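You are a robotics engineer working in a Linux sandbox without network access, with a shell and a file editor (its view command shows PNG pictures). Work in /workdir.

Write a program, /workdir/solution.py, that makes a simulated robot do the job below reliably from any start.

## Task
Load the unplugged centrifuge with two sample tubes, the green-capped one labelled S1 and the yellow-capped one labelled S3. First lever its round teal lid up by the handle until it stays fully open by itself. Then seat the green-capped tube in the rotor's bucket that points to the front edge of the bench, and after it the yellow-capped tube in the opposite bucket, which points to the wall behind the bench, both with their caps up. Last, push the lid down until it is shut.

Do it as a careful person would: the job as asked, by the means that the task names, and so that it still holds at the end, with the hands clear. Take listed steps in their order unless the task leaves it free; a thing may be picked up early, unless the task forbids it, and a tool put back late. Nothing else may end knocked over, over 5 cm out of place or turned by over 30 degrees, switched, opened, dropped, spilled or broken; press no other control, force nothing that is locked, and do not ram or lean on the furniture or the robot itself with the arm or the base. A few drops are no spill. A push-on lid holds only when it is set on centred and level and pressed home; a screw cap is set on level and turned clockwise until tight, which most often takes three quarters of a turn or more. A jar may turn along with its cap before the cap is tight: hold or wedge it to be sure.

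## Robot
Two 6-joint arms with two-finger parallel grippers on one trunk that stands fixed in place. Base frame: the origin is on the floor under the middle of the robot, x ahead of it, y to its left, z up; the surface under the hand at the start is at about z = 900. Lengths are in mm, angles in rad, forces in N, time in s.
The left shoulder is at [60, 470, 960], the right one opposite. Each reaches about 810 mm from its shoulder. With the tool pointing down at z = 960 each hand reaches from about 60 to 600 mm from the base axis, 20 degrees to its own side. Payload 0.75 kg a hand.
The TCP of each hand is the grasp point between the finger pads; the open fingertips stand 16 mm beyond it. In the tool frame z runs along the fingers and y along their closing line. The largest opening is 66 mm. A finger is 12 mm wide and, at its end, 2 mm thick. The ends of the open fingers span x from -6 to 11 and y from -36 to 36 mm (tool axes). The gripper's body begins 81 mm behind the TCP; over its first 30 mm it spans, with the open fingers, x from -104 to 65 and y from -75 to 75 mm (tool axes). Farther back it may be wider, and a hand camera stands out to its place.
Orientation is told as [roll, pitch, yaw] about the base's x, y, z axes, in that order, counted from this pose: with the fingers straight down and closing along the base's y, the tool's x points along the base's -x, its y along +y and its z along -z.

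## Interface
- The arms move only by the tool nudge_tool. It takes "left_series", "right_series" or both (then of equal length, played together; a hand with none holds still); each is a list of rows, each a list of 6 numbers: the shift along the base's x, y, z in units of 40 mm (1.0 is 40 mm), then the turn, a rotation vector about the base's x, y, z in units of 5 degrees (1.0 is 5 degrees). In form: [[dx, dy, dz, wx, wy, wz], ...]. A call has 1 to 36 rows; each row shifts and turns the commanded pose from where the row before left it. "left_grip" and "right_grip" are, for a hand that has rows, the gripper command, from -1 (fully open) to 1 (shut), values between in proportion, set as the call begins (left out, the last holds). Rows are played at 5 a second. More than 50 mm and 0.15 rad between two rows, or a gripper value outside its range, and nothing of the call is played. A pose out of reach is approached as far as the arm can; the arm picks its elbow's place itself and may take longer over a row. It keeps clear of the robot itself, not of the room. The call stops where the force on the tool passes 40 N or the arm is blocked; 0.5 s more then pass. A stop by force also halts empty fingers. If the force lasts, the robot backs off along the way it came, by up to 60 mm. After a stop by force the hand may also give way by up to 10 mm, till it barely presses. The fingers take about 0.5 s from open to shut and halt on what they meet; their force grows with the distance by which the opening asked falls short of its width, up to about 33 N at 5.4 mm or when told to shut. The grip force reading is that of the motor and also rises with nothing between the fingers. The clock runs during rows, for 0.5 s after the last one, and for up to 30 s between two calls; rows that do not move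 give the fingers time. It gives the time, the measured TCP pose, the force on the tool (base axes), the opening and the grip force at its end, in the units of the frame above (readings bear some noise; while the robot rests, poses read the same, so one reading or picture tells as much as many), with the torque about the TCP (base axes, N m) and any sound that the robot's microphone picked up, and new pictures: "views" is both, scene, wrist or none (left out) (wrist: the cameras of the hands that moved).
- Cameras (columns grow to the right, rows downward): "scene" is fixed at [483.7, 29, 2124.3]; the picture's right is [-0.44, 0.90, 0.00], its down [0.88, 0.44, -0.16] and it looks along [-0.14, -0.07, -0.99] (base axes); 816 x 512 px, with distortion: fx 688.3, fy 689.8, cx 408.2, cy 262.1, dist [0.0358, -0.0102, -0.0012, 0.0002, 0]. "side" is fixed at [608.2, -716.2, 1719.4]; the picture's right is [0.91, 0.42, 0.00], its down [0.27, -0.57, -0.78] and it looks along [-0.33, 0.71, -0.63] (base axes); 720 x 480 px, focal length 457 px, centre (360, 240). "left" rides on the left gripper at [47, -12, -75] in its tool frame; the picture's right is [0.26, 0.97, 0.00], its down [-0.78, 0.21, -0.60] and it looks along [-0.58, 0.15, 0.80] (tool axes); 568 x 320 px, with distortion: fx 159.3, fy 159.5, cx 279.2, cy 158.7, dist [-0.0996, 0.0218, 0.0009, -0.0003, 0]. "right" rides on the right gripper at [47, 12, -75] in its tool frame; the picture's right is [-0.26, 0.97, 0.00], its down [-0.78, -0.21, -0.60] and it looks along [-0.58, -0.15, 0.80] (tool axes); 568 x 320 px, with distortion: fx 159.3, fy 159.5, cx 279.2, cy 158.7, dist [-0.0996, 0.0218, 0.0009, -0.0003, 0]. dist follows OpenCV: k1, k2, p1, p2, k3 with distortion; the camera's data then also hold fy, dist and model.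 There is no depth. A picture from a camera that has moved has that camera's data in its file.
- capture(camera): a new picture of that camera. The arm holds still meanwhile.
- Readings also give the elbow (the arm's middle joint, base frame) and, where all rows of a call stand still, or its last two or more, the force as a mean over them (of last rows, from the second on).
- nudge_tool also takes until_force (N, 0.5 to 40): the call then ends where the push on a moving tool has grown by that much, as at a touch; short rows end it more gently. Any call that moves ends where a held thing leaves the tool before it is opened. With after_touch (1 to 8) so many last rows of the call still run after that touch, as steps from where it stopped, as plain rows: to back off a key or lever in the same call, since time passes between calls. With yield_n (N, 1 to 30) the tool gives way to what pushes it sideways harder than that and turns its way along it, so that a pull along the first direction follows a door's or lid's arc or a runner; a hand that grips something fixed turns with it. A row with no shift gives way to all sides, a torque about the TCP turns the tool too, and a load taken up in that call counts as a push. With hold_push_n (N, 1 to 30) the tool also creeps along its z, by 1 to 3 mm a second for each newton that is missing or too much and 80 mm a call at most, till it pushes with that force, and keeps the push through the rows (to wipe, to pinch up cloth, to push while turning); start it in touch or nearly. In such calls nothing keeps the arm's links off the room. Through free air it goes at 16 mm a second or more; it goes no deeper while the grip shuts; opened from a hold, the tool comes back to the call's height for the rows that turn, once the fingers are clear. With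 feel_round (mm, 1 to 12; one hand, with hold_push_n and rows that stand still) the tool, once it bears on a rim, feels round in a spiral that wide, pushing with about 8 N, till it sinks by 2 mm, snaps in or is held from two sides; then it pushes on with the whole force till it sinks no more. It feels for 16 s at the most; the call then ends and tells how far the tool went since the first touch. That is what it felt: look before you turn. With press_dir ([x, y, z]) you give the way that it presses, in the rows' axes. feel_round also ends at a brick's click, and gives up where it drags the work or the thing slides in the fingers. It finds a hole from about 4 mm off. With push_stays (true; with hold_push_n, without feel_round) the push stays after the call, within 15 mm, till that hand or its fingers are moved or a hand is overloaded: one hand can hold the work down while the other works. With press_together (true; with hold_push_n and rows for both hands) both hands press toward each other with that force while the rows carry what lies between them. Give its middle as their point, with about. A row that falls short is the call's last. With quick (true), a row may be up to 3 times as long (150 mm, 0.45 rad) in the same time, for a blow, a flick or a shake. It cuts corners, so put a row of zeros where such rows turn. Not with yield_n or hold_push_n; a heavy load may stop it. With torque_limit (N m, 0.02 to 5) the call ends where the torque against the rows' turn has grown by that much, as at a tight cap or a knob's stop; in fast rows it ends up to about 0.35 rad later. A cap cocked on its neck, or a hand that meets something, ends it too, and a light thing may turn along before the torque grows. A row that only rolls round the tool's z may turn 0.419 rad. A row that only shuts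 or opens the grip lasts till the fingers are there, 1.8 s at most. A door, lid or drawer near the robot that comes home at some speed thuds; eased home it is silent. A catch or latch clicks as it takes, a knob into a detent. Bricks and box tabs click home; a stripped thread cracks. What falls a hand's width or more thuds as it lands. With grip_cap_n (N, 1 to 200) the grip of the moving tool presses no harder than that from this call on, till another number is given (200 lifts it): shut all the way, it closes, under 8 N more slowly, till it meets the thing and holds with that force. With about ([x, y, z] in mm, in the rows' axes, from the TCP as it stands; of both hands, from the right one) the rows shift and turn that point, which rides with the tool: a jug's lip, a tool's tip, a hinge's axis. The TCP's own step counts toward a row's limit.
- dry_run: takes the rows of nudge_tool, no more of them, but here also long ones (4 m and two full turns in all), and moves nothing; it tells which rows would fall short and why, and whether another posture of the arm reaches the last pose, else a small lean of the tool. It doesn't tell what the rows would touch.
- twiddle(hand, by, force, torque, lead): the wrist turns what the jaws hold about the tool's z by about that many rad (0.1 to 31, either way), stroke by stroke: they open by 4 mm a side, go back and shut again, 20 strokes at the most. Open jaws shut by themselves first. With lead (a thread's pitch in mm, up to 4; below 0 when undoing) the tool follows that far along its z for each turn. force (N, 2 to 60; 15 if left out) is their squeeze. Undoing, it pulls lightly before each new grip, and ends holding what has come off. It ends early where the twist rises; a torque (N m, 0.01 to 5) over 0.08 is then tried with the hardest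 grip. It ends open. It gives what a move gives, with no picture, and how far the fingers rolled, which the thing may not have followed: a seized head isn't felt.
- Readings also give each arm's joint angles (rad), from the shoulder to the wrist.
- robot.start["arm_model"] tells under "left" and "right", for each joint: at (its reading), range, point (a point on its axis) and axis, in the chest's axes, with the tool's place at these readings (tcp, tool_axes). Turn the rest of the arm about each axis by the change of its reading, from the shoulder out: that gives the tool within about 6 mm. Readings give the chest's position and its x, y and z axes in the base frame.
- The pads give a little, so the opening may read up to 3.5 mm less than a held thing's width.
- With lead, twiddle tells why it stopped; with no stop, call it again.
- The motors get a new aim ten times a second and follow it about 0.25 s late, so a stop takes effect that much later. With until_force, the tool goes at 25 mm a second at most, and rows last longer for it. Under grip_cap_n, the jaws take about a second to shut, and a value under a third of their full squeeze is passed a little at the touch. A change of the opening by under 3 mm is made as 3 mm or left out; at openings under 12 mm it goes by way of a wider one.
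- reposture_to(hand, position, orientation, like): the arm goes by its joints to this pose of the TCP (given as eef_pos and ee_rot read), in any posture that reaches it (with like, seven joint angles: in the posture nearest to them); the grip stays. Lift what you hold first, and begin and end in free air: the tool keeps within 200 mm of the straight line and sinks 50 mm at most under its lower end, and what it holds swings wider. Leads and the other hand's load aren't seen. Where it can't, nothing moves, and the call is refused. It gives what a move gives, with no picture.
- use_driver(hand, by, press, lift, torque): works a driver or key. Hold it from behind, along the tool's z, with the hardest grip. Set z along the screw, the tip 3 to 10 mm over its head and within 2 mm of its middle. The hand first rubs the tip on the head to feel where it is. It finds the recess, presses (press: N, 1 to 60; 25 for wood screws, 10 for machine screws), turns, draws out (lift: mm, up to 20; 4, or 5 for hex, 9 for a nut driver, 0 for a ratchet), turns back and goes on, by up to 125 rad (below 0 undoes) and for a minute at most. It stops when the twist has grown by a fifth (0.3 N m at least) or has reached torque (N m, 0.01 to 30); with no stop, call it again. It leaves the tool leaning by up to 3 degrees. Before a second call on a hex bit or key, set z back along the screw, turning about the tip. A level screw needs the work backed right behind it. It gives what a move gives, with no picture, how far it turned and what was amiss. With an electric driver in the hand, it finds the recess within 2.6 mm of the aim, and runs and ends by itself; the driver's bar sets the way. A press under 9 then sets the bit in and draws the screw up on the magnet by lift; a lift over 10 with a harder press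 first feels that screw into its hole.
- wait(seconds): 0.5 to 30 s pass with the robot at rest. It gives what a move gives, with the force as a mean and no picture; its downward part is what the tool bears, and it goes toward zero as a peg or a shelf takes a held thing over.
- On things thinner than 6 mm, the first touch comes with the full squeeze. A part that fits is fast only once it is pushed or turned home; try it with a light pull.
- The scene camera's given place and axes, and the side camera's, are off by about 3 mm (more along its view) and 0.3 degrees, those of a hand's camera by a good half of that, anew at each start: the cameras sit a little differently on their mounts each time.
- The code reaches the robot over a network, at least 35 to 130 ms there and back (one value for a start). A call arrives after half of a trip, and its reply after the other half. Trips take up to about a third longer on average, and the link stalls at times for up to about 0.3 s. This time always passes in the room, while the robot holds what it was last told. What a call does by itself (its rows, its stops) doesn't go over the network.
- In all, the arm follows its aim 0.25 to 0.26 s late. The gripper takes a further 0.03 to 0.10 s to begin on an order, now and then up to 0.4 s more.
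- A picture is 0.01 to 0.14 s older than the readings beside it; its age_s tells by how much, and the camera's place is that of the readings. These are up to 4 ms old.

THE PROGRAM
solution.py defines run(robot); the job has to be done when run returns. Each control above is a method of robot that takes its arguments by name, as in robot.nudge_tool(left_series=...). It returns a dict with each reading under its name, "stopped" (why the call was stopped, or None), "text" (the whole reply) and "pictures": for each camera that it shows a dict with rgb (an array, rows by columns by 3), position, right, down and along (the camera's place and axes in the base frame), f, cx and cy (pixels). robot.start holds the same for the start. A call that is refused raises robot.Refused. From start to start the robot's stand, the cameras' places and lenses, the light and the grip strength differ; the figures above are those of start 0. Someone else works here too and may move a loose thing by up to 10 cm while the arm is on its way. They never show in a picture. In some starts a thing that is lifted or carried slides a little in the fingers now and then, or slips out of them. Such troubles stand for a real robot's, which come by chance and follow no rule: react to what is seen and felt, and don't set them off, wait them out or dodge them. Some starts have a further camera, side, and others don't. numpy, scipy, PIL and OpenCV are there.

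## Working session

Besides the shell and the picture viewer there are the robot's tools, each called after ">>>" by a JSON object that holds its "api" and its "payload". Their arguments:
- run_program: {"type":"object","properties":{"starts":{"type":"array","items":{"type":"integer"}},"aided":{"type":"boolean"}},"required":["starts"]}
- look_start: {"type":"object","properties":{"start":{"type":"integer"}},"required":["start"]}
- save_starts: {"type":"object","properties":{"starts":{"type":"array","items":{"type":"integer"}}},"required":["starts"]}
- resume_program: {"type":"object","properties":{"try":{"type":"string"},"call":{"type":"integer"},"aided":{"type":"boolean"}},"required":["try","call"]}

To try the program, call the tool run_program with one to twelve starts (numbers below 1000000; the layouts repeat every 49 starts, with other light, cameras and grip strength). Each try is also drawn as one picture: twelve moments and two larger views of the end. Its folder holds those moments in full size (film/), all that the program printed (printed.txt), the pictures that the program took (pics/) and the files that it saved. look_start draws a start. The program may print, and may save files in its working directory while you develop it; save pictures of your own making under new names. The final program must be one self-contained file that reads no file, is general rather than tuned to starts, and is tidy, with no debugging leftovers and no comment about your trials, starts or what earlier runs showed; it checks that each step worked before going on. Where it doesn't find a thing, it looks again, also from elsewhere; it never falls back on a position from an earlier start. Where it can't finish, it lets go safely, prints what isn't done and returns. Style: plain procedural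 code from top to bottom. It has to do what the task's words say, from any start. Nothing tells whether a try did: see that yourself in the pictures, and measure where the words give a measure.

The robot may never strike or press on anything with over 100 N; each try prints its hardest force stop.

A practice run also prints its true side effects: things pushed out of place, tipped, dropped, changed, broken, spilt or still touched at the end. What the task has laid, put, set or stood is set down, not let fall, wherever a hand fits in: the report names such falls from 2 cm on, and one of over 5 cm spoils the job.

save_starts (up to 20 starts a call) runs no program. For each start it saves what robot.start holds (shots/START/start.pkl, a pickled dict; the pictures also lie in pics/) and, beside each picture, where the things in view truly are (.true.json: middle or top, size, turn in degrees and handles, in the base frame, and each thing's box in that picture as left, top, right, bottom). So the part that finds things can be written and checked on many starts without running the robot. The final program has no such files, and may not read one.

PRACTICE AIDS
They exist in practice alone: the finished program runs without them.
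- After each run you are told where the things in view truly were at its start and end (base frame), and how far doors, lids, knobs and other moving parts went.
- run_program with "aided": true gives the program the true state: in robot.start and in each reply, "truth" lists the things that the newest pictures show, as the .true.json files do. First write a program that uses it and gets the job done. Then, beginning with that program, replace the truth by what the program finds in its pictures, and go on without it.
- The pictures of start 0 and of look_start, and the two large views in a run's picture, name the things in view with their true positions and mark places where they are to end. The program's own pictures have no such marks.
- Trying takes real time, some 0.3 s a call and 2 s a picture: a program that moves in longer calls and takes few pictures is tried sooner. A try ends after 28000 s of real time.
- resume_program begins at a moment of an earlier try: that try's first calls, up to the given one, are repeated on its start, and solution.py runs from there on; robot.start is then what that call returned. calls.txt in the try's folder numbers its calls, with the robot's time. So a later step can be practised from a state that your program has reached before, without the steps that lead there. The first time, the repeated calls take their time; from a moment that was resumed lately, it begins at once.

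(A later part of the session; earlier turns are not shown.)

View /workdir/m.png

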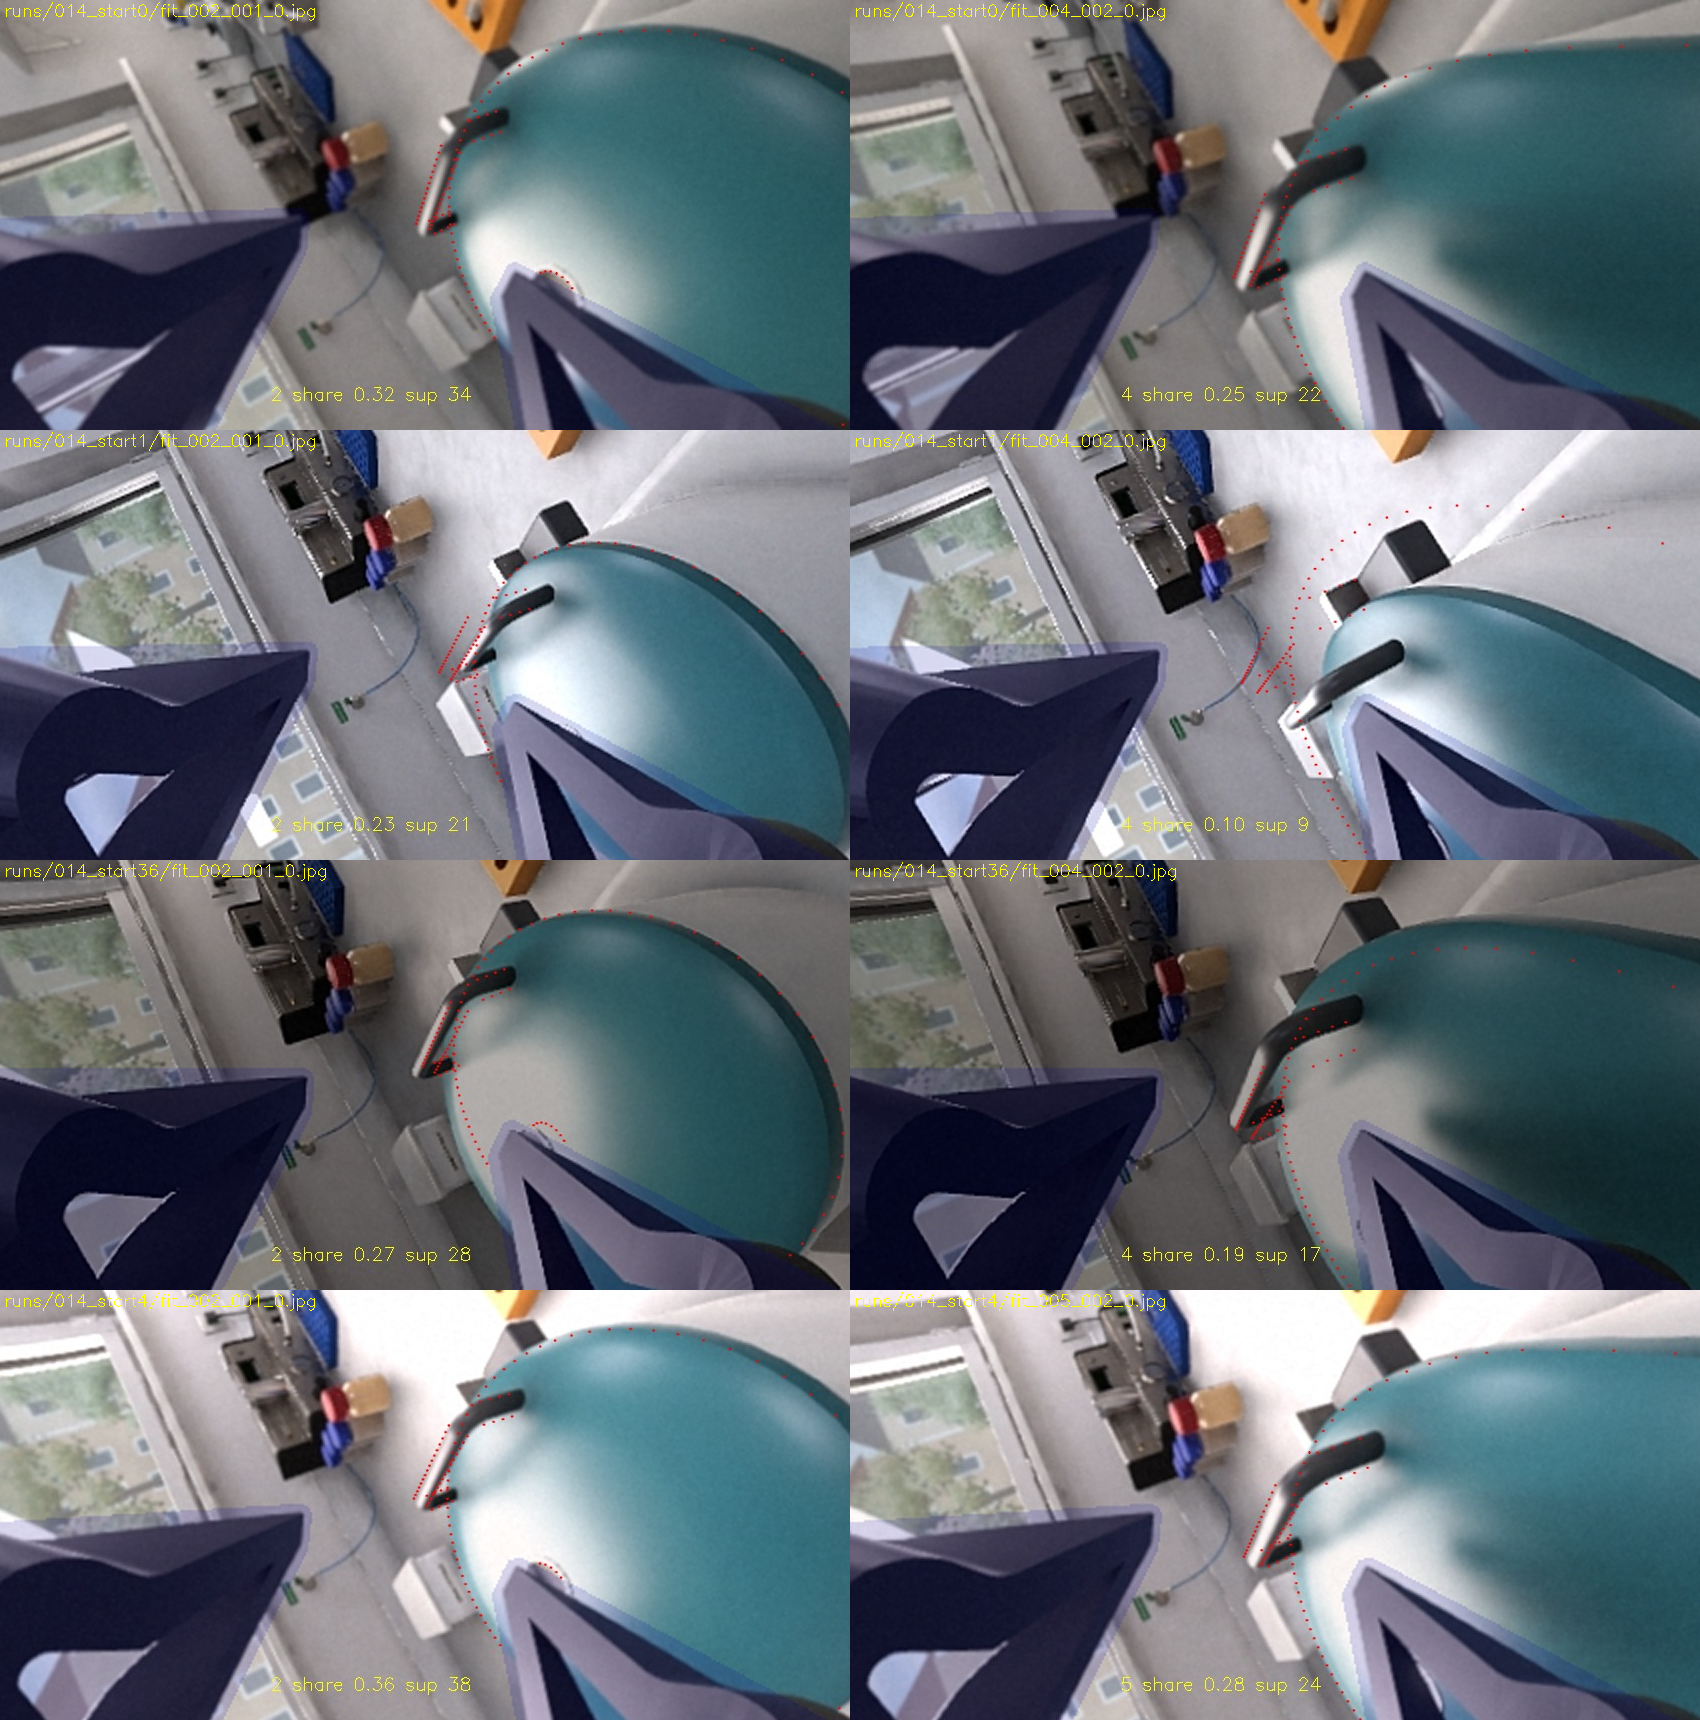

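```bash
cd /workdir && ls && cat build.py && cat dev/harness.py && cat src/a_geometry.py
```

```text
a.png
b.png
build.py
cam.py
col.py
dev
dv.py
jl.py
kin.py
m.png
mont.py
pics
pr.sh
runs
shots
solution.py
src
start0
summ.py
x1.py
x2.py
x3.py
x4.py
x5.py
x6.py
x7.py
x8.py
import sys,glob,pickle
s=''.join(open(f).read()+'\n' for f in sorted(glob.glob('/workdir/src/*.py'))).rstrip('\n')+'\n'
if len(sys.argv)>1:
    s+=open('/workdir/dev/harness.py').read()+'AM0='+repr(pickle.load(open('/workdir/shots/0/start.pkl','rb'))['arm_model'])+'\n'
    for a in sys.argv[1:]: s+=open(f'/workdir/dev/{a}.py').read()
open('/workdir/solution.py','w').write(s); compile(s,'s','exec')

# ======== development harness
import pickle, time, traceback
np.set_printoptions(precision=1,suppress=True,linewidth=200)
LOG=[];DEV={'truth':{}, 'n':0}
class Spy:
    def __init__(s,r):
        s.r=r;s.start=dict(r.start)
        if 'arm_model' not in s.start: s.start['arm_model']=AM0
        s.note('start',{},s.start)
    def note(s,name,kw,rep):
        for t in rep.get('truth',[]) or []: DEV['truth'].setdefault(t['name'],[])
        if rep.get('truth'):
            for n in set(t['name'] for t in rep['truth']): DEV['truth'][n]=[t for t in rep['truth'] if t['name']==n]
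        DEV['last']=rep
        if 'left_eef_pos' in rep: DEV['read']=rep
        LOG.append((DEV['n'],name,kw,{k:v for k,v in rep.items() if k!='pictures'}))
        snd=[l for l in rep['text'].split('\n') if 'sound' in l or 'hear' in l or 'microph' in l]
        if rep.get('stopped') or snd: print('  [%d] t=%s'%(DEV['n'],rep.get('time')),rep.get('stopped') or '',snd or '')
    def __getattr__(s,name):
        f=getattr(s.r,name)
        if name=='Refused' or not callable(f): return f
        def g(**kw):
            rep=f(**kw);DEV['n']+=1;s.note(name,kw,rep);return rep
        return g
def truth(n): return DEV['truth'].get(n,[])
def show(arm,goal=None,tag=''):
    d=difference(goal,arm['pose']) if goal is not None else (np.zeros(3),np.zeros(3))
    print('[%d]'%DEV['n'],tag,arm['hand'],'t',DEV['read']['time'],arm['pose'][:3,3],'err',d[0],np.degrees(d[1]),'F',DEV['read'][arm['hand']+'_wrist_force'],'gap',arm['opening'],'q',np.round(arm['joints'],2).tolist())
if 'run' in globals(): main=run
def run(robot):
    t=time.time()
    try: main(Spy(robot))
    except Exception: print(traceback.format_exc())
    pickle.dump(LOG,open('log.pkl','wb'))
    print('real',round(time.time()-t),'calls',DEV['n'])
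    print('\n'*3000)
_fit=fit_outlines
def fit_outlines(outlines,spread,searches=2):
    f=_fit(outlines,spread,searches)
    if searches and DEV['n']:
        ims={}
        for view,edges in outlines(f['values']):
            k=id(view['rgb']);s=2
            if k not in ims:
                im=view['rgb'][:,:,::-1].copy();im[view['hidden']>0]=im[view['hidden']>0]*0.85+(25,0,0)
                ims[k]=cv2.resize(im.clip(0,255).astype('uint8'),None,fx=s,fy=s,interpolation=cv2.INTER_CUBIC)
            px,n,w=traced(view,edges);ok=(w>0)&in_sight(view,px[None])[0]
            for u in (px[ok]+.5)*s-.5: cv2.circle(ims[k],tuple(np.round(u*16).astype(int).tolist()),10,(0,0,255),-1,cv2.LINE_AA,4)
        DEV['k']=DEV.get('k',0)+1
        for i,im in enumerate(ims.values()):
            cv2.putText(im,'%d share %.2f sup %.0f'%(DEV['n'],f['share'],f['support']),(420,400),0,0.6,(0,255,255),1)
            cv2.imwrite('fit_%03d_%03d_%d.jpg'%(DEV['n'],DEV['k'],i),im,[1,92])
        print('    fit[%d] share %.2f sup %.0f'%(DEV['n'],f['share'],f['support']),np.where(np.array(spread)<0.3,np.degrees(f['values']),f['values']))
    return f
import cv2
import numpy as np
from scipy.spatial.transform import Rotation

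X, Y, Z = np.eye(3)


# ---------------------------------------------------------------- geometry

def unit(v):
    v = np.asarray(v, float)
    return v / np.maximum(np.linalg.norm(v, axis=-1, keepdims=True), 1e-9)


def length(v):
    return float(np.linalg.norm(v))


def turn(vector):
    return cv2.Rodrigues(np.array(vector, float))[0]


def turn_vector(matrix):
    return Rotation.from_matrix(matrix).as_rotvec()


def turn_between(a, b):
    """The rotation vector of the shortest turn from direction a to direction b."""
    axis = np.cross(a, b)
    return unit(axis) * np.arctan2(length(axis), a @ b)


def pose(place, axes=np.eye(3)):
    result = np.eye(4)
    result[:3, :3], result[:3, 3] = axes, place
    return result


def pose_along(place, z, y):
    """The pose with that z axis and its y axis as near to y as can be."""
    z = unit(z)
    y = unit(y - z * (y @ z))
    return pose(place, np.column_stack([np.cross(y, z), y, z]))


def apply(frame, points):
    return np.asarray(points, float) @ frame[:3, :3].T + frame[:3, 3]


def inverse(frame):
    return pose(-frame[:3, :3].T @ frame[:3, 3], frame[:3, :3].T)


def motion(shift, rotation, pivot):
    """The rigid motion that turns about pivot and then shifts."""
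    axes = turn(rotation)
    return pose(pivot - axes @ pivot + shift, axes)


def heading(angle):
    return np.array([np.cos(angle), np.sin(angle), 0.0])


def bearing(v):
    return float(np.arctan2(v[1], v[0]))


def wrapped(angle, period=2 * np.pi):
    return (angle + period / 2) % period - period / 2
```

```bash
cd /workdir && cat src/b_vision.py && cat src/d_shapes.py
```

```text
# ---------------------------------------------------------------- cameras

def make_view(picture):
    """A picture with its lens, its pose and an empty mask of hidden pixels."""
    axes = np.column_stack([picture["right"], picture["down"], picture["along"]])
    rgb = np.asarray(picture["rgb"], np.float32)
    return {"rgb": rgb,
            "pose": pose(picture["position"], Rotation.from_matrix(axes).as_matrix()),
            "focal": np.array([picture["f"], picture.get("fy", picture["f"])]),
            "centre": np.array([picture["cx"], picture["cy"]]),
            "dist": np.array(picture.get("dist", np.zeros(5)), float),
            "hidden": np.zeros(rgb.shape[:2], np.uint8)}


def moved_view(view, change):
    return dict(view, pose=change @ view["pose"])


def seen_from(frame, view):
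    """The view in the coordinates of a thing that has that pose."""
    return moved_view(view, inverse(frame))


def eye(view):
    return view["pose"][:3, 3]


def project(view, points):
    """Pixels of the points, and which of them lie in front of the lens."""
    local = apply(inverse(view["pose"]), np.atleast_2d(points))
    off_axis = np.hypot(local[:, 0], local[:, 1])
    depth = np.maximum(local[:, 2], np.maximum(off_axis / 2.6, 1e-3))
    x, y = local[:, 0] / depth, local[:, 1] / depth
    k1, k2, p1, p2, k3 = view["dist"]
    r2 = x * x + y * y
    gain = 1 + r2 * (k1 + r2 * (k2 + r2 * k3))
    bent = np.column_stack([x * gain + 2 * p1 * x * y + p2 * (r2 + 2 * x * x),
                            y * gain + p1 * (r2 + 2 * y * y) + 2 * p2 * x * y])
    return bent * view["focal"] + view["centre"], local[:, 2] >= depth


def rays(view, pixels):
    bent = (np.asarray(pixels, float).reshape(-1, 1, 2) - view["centre"]) / view["focal"]
    flat = cv2.undistortPointsIter(bent, np.eye(3), view["dist"], None, None, (3, 40, 1e-8)).reshape(-1, 2)
    return unit(np.column_stack([flat, np.ones(len(flat))])) @ view["pose"][:3, :3].T


def at_height(view, pixels, height):
    ways = rays(view, pixels)
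    return eye(view) + ways * ((height - eye(view)[2]) / np.minimum(ways[:, 2], -1e-3))[:, None]


def sample(image, pixels, mode=cv2.INTER_LINEAR):
    """The image at a two-dimensional array of pixels."""
    return cv2.remap(image, pixels.astype(np.float32), None, mode, borderMode=cv2.BORDER_REPLICATE)


def in_sight(view, pixels):
    """Which of a two-dimensional array of pixels are in the picture and not hidden."""
    rows, columns = view["hidden"].shape
    inside = (pixels.min(axis=-1) > 2) & (pixels[..., 0] < columns - 3) & (pixels[..., 1] < rows - 3)
    return inside & (sample(view["hidden"], pixels, cv2.INTER_NEAREST) == 0)


def hiding(view, solids, margin=3):
    """The view with the pixels hidden that convex solids (arrays of corners) cover."""
    hidden = view["hidden"].copy()
    for corners in solids:
        chords = np.linspace(corners[:, None], corners[None, :], 4).reshape(-1, 3)
        pixels, ahead = project(view, chords)
        if ahead.sum() > 2:
            hull = cv2.convexHull(np.round(pixels[ahead]).astype(np.int32))
            cv2.fillConvexPoly(hidden, hull, 1)
            cv2.polylines(hidden, [hull], True, 1, 2 * margin + 1)
    return dict(view, hidden=hidden)


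# ---------------------------------------------------------------- fitting outlines to pictures
# An outline is an array with a row for each edge point: its place, its tangent, the way to the edge's outer
# side, the colour step from inner to outer side (ANY where it is not known) and its weight (0 where unseen).

EDGE_NOISE = 0.7
ANY = np.zeros(3)
LIGHTER = unit([1, 1, 1])
REDDER = unit([1, -0.35, -0.65])
LESS_GREEN = unit([0.55, -1, 0.45])
MORE_TEAL = unit([-0.8, 1, 1])


def edge_points(places, tangent, outward, step, weight=1.0):
    edges = np.empty((len(places), 13))
    edges[:, :3], edges[:, 3:6], edges[:, 6:9], edges[:, 9:12], edges[:, 12] = places, tangent, outward, step, weight
    return edges


def circle_edges(centre, radius, count, step, weight=1.0):
    """A circle about an axis along z."""
    angles = (np.arange(count) + 0.5) * 2 * np.pi / count
    outward = np.column_stack([np.cos(angles), np.sin(angles), np.zeros(count)])
    return edge_points(centre + radius * outward, np.cross(Z, outward), outward, step, weight)


def rod_edges(start, end, radius, viewer, count, step, weight=1.0):
    """The two sides of a cylinder as they are seen from viewer."""
    start, end = np.asarray(start, float), np.asarray(end, float)
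    axis = unit(end - start)
    toward = viewer - start - axis * ((viewer - start) @ axis)
    near = min(radius / max(length(toward), 1e-6), 1.0)
    sides = [near * unit(toward) + sign * np.sqrt(1 - near ** 2) * np.cross(axis, unit(toward)) for sign in (1, -1)]
    return np.vstack([edge_points(np.linspace(start, end, count) + radius * side, axis, side, step,
                                  weight * (near < 0.9)) for side in sides])


def facing(edges, viewer):
    """Whether the surface whose normal is the edge's outward way faces the viewer."""
    return np.sum((viewer - edges[:, :3]) * edges[:, 6:9], axis=1) > 0


def end_edges(centre, radius, way, viewer, count, step, weight=1.0):
    """The outline of the upper (way 1) or lower (way -1) end of a cylinder along z, seen from viewer."""
    edges = circle_edges(centre, radius, count, step, weight)
    edges[:, 12] *= facing(edges, viewer) != (way * (viewer - centre)[2] > 0)
    edges[:, 6:9] += way * Z
    return edges


def traced(view, edges):
    """Pixels, outward normals and weights of an outline in a view."""
    pixels, ahead = project(view, edges[:, :3])
    along = unit(project(view, edges[:, :3] + 0.05 * edges[:, 3:6])[0] - pixels)
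    normals = np.column_stack([along[:, 1], -along[:, 0]])
    outward = project(view, edges[:, :3] + 0.05 * edges[:, 6:9])[0] - pixels
    normals[np.sum(normals * outward, axis=1) < 0] *= -1
    return pixels, normals, edges[:, 12] * ahead


def contrast(image, pixels, normals, steps, reach):
    """The relative colour step across each edge point (first axis) at several pixels (second axis)."""
    outer = sample(image, pixels + reach * normals[:, None])
    inner = sample(image, pixels - reach * normals[:, None])
    change = (outer - inner) / (0.5 * (outer + inner).mean(axis=-1, keepdims=True) + 40)
    expected = np.einsum("nmc,nc->nm", change, steps)
    return np.where(steps.any(axis=1)[:, None], expected, np.linalg.norm(change, axis=-1))


def linearised(outlines, values, spread):
    """For each view: itself, the traced outline, its colour steps and its pixels' change per spread."""
    base = outlines(values)
    varied = [outlines(values + 0.01 * spread * axis) for axis in np.eye(len(values))]
    result = []
    for index, (view, edges) in enumerate(base):
        pixels, normals, weights = traced(view, edges)
        slopes = np.stack([project(v[index][0], v[index][1][:, :3])[0] - pixels for v in varied], axis=-1) / 0.01
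        keep = weights > 0
        if keep.any():
            result.append((view, pixels[keep], normals[keep], weights[keep], edges[keep, 9:12], slopes[keep]))
    return result


def search_outlines(outlines, spread, rng):
    """A coarse random search for the values at which the outlines lie on edges."""
    size = len(spread)
    trials = rng.normal(size=(2500, size)) * rng.uniform(0.3, 1.3, (2500, 1))
    middle = np.zeros(size)
    for blur in (2.0, 1.6, 1.3, 1.0, 0.8):
        score = -0.5 * np.sum(trials ** 2, axis=1)
        for view, pixels, normals, weights, steps, slopes in linearised(outlines, middle * spread, spread):
            tried = pixels[:, None] + np.swapaxes(slopes @ (trials - middle).T, 1, 2)
            found = contrast(cv2.GaussianBlur(view["rgb"], (0, 0), blur), tried, normals, steps, blur + 0.3)
            score += 0.5 * weights @ np.where(in_sight(view, tried), found / (np.abs(found) + 0.12), 0.2)
        best = trials[np.argsort(-score)[:30]]
        middle = best[0]
        jitter = rng.multivariate_normal(np.zeros(size), np.atleast_2d(np.cov(best.T)) + 1e-4 * np.eye(size), 1200)
        trials = np.vstack([best, best[rng.integers(30, size=1200)] + jitter * rng.uniform(0.1, 0.7, (1200, 1))])
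    return middle * spread


def nearest_edges(view, pixels, normals, steps, reach):
    """For each point, the offset along its normal to the best edge, and how clear that edge is (0 to 1)."""
    offsets = np.arange(-reach - 0.5, reach + 0.75, 0.5)
    tried = pixels[:, None] + offsets[:, None] * normals[:, None]
    colours = sample(view["rgb"], tried + 0.8 * normals[:, None], cv2.INTER_CUBIC)
    behind = sample(view["rgb"], tried - 0.8 * normals[:, None], cv2.INTER_CUBIC)
    change = (colours - behind) / (colours.mean(axis=(1, 2), keepdims=True) + 40)
    found = np.where(steps.any(axis=1)[:, None], np.einsum("nmc,nc->nm", change, steps),
                     np.linalg.norm(change, axis=-1))
    before, here, after = found[:, :-2], found[:, 1:-1], found[:, 2:]
    peaks = (here >= before) & (here > after) & (here > 0.03) & in_sight(view, tried)[:, 1:-1]
    clearness = peaks * here ** 2 / (here ** 2 + 0.08 ** 2)
    liking = clearness * np.abs(here) ** 0.3 * np.exp(-0.5 * (offsets[1:-1] / reach) ** 2)
    pick = np.arange(len(pixels)), np.argmax(liking, axis=1)
    bend = np.minimum(before[pick] - 2 * here[pick] + after[pick], -1e-6)
    fraction = np.clip(0.5 * (before[pick] - after[pick]) / bend, -0.5, 0.5)
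    return offsets[1:-1][pick[1]] + 0.5 * fraction, clearness[pick]


def refine_outlines(outlines, spread, values):
    """Robust least squares on the edges near the outlines, with the spread as a prior about zero."""
    size = len(spread)
    for reach, scale in ((3, 1.5), (2.5, 1.0), (2, 0.7), (1.5, 0.5), (1.5, 0.5)):
        slopes, offsets, weights, expected = [np.zeros((0, size))], [[]], [[]], 0.0
        for view, pixels, normals, weight, steps, slope in linearised(outlines, values, spread):
            offset, clearness = nearest_edges(view, pixels, normals, steps, reach)
            weight = weight * in_sight(view, pixels[None])[0]
            expected += weight.sum()
            slopes.append(np.einsum("nc,ncd->nd", normals, slope))
            offsets.append(offset)
            weights.append(weight * clearness)
        slopes, offsets, weights = np.vstack(slopes), np.concatenate(offsets), np.concatenate(weights)
        step = np.zeros(size)
        for _ in range(4):
            trust = weights / (1 + ((offsets - slopes @ step) / (2 * scale)) ** 2) ** 2
            information = (slopes.T * trust) @ slopes / EDGE_NOISE ** 2 + np.eye(size)
            step = np.linalg.solve(information, (slopes.T * trust) @ offsets / EDGE_NOISE ** 2 - values / spread)
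        values = values + step * spread
    return {"values": values, "covariance": np.linalg.inv(information) * np.outer(spread, spread),
            "support": trust.sum(), "share": trust.sum() / max(expected, 1.0),
            "score": trust.sum() - 0.25 * expected - np.sum((values / spread) ** 2)}


def fit_outlines(outlines, spread, searches=2):
    """The values for which outlines(values), a list of (view, outline), best matches the pictures."""
    spread = np.asarray(spread, float)
    rng = np.random.default_rng(1)
    guesses = [np.zeros(len(spread))] + [search_outlines(outlines, spread, rng) for _ in range(searches)]
    return max((refine_outlines(outlines, spread, guess) for guess in guesses), key=lambda fit: fit["score"])




def match(view, edges):
    """How much of an outline has a clear edge close by."""
    pixels, normals, weights = traced(view, edges)
    offsets, clearness = nearest_edges(view, pixels, normals, edges[:, 9:12], 2.5)
    return weights @ (clearness / (1 + (offsets / 2) ** 2))

# ---------------------------------------------------------------- the shapes of the things, each in its own frame

BENCH = 900.0
FULL_OPENING = 66.0

# A finger, in the tool's frame and with y counted from its pad: its corners in the hand camera's picture.
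FINGER_CORNERS = np.array([[19.8, 20.2, -34], [9.2, 0.2, 17], [-1.5, 0.5, 17], [-23.1, 5.1, -54]])
FINGER_HULL = np.array([[x, y, z] for xs, ys, z in (((-3, 9), (0, 2), 17), ((-17, 20), (5, 20), -34),
                                                    ((-23, 26), (5, 27), -54), ((-22, 22), (5, 45), -81))
                        for x in xs for y in ys])

# The stand: origin on the bench under its middle, y along its long side.
STAND_SIZE = np.array([78.0, 170.0, 30.0])
STAND_HOLES = [np.array([x, y, STAND_SIZE[2]]) for x in (-19, 19) for y in (-60, -20, 20, 60)]
HOLE_RADIUS, STAND_BEVEL = 9.0, 0.4

# A tube: origin in the middle of its cap, z from the foot to the cap.
CAP_RADIUS, CAP_HALF_HEIGHT = 9.3, 4.85
TUBE_RADIUS, TUBE_FOOT = 7.7, -61.5

# The centrifuge: origin on the bench under the rotor's axis, y toward the hinge. The lid's parts as when it is shut.
LID_RADIUS, LID_HEIGHT = 117.5, 160.0
WINDOW_RADIUS, WINDOW_HEIGHT = 15.0, 175.0
HINGE = np.array([0.0, 134.0, 157.0])
HANDLE = np.array([0.0, -88.0, 201.0])
HANDLE_RADIUS, HANDLE_HALF_LENGTH = 5.0, 42.5
RIM_HEIGHT, RIM_RADIUS, GASKET_RADII = 152.8, 99.7, (105.2, 111.9)
BUCKET_ORBIT, BUCKET_RADII, BUCKET_TOP, BUCKET_FLOOR = 55.0, (9.0, 12.0), 111.5, 80.0


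def box(low, high):
    return np.array([[x, y, z] for x in (low[0], high[0]) for y in (low[1], high[1]) for z in (low[2], high[2])], float)


def drum(radius, low, high):
    return np.array([radius * heading(a) + z * Z for a in np.arange(12) * np.pi / 6 for z in (low, high)])


def placed(frame, solids):
    return [apply(frame, corners) for corners in solids]


def finger_solids(opening):
    return [(FINGER_HULL + opening / 2 * Y) * [1, side, 1] for side in (1, -1)]


def tube_solids():
    return [drum(CAP_RADIUS, -CAP_HALF_HEIGHT, CAP_HALF_HEIGHT), drum(TUBE_RADIUS, TUBE_FOOT, 0)]


def centrifuge_solids():
    return [box((-120, -142, 0), (120, 136, 60)), drum(LID_RADIUS, 60, LID_HEIGHT)]


def lid_turn(angle):
    return motion(0, -angle * X, HINGE)


def finger_outline(view):
    edges = []
    for start, end, outward, count in zip(FINGER_CORNERS, FINGER_CORNERS[1:], (X + Y, Z - Y, -X - Y), (12, 6, 14)):
        places = np.linspace(start, end, count + 2)[1:-1] + FULL_OPENING / 2 * Y
        for mirror in (np.ones(3), X - Y + Z):
            edges.append(edge_points(places * mirror, unit(end - start) * mirror, outward * mirror, LIGHTER))
    return view, np.vstack(edges)


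def stand_outline(view):
    edges = [circle_edges(hole, HOLE_RADIUS, 12, LIGHTER) for hole in STAND_HOLES]
    for outward in (X, Y, -X, -Y):
        along = np.cross(Z, outward)
        side = STAND_SIZE * (outward / 2 + np.outer(np.linspace(-0.45, 0.45, 12), along))
        if (eye(view) - side[0]) @ outward > 0:
            edges.append(edge_points(side, along, outward - Z, -REDDER, 0.3))
        else:
            edges.append(edge_points(side + STAND_SIZE * Z - STAND_BEVEL * (outward + Z), along, outward + Z, -REDDER))
    return view, np.vstack(edges)


def cap_outline(view):
    viewer, top = eye(view), CAP_HALF_HEIGHT * Z
    return view, np.vstack([rod_edges(-0.8 * top, 0.8 * top, CAP_RADIUS, viewer, 5, LESS_GREEN),
                            end_edges(top, CAP_RADIUS, 1, viewer, 24, LESS_GREEN),
                            end_edges(-top, CAP_RADIUS, -1, viewer, 24, LESS_GREEN)])


def tube_outline(view):
    return view, np.vstack([cap_outline(view)[1],
                            rod_edges(-12 * Z, (TUBE_FOOT + 4) * Z, TUBE_RADIUS, eye(view), 16, ANY)])


def handle_outline(view):
    ends = [HANDLE + side * HANDLE_HALF_LENGTH * X for side in (-1, 1)]
    edges = [rod_edges(end - 10 * Z, end - 28 * Z, HANDLE_RADIUS, eye(view), 4, MORE_TEAL, 0.5) for end in ends]
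    edges.append(rod_edges(ends[0] + 8 * X, ends[1] - 8 * X, HANDLE_RADIUS, eye(view), 16, MORE_TEAL))
    return view, np.vstack(edges)


def lid_outline(view):
    return view, np.vstack([handle_outline(view)[1], circle_edges(LID_HEIGHT * Z, LID_RADIUS, 90, REDDER),
                            circle_edges(WINDOW_HEIGHT * Z, WINDOW_RADIUS, 24, LIGHTER)])
```

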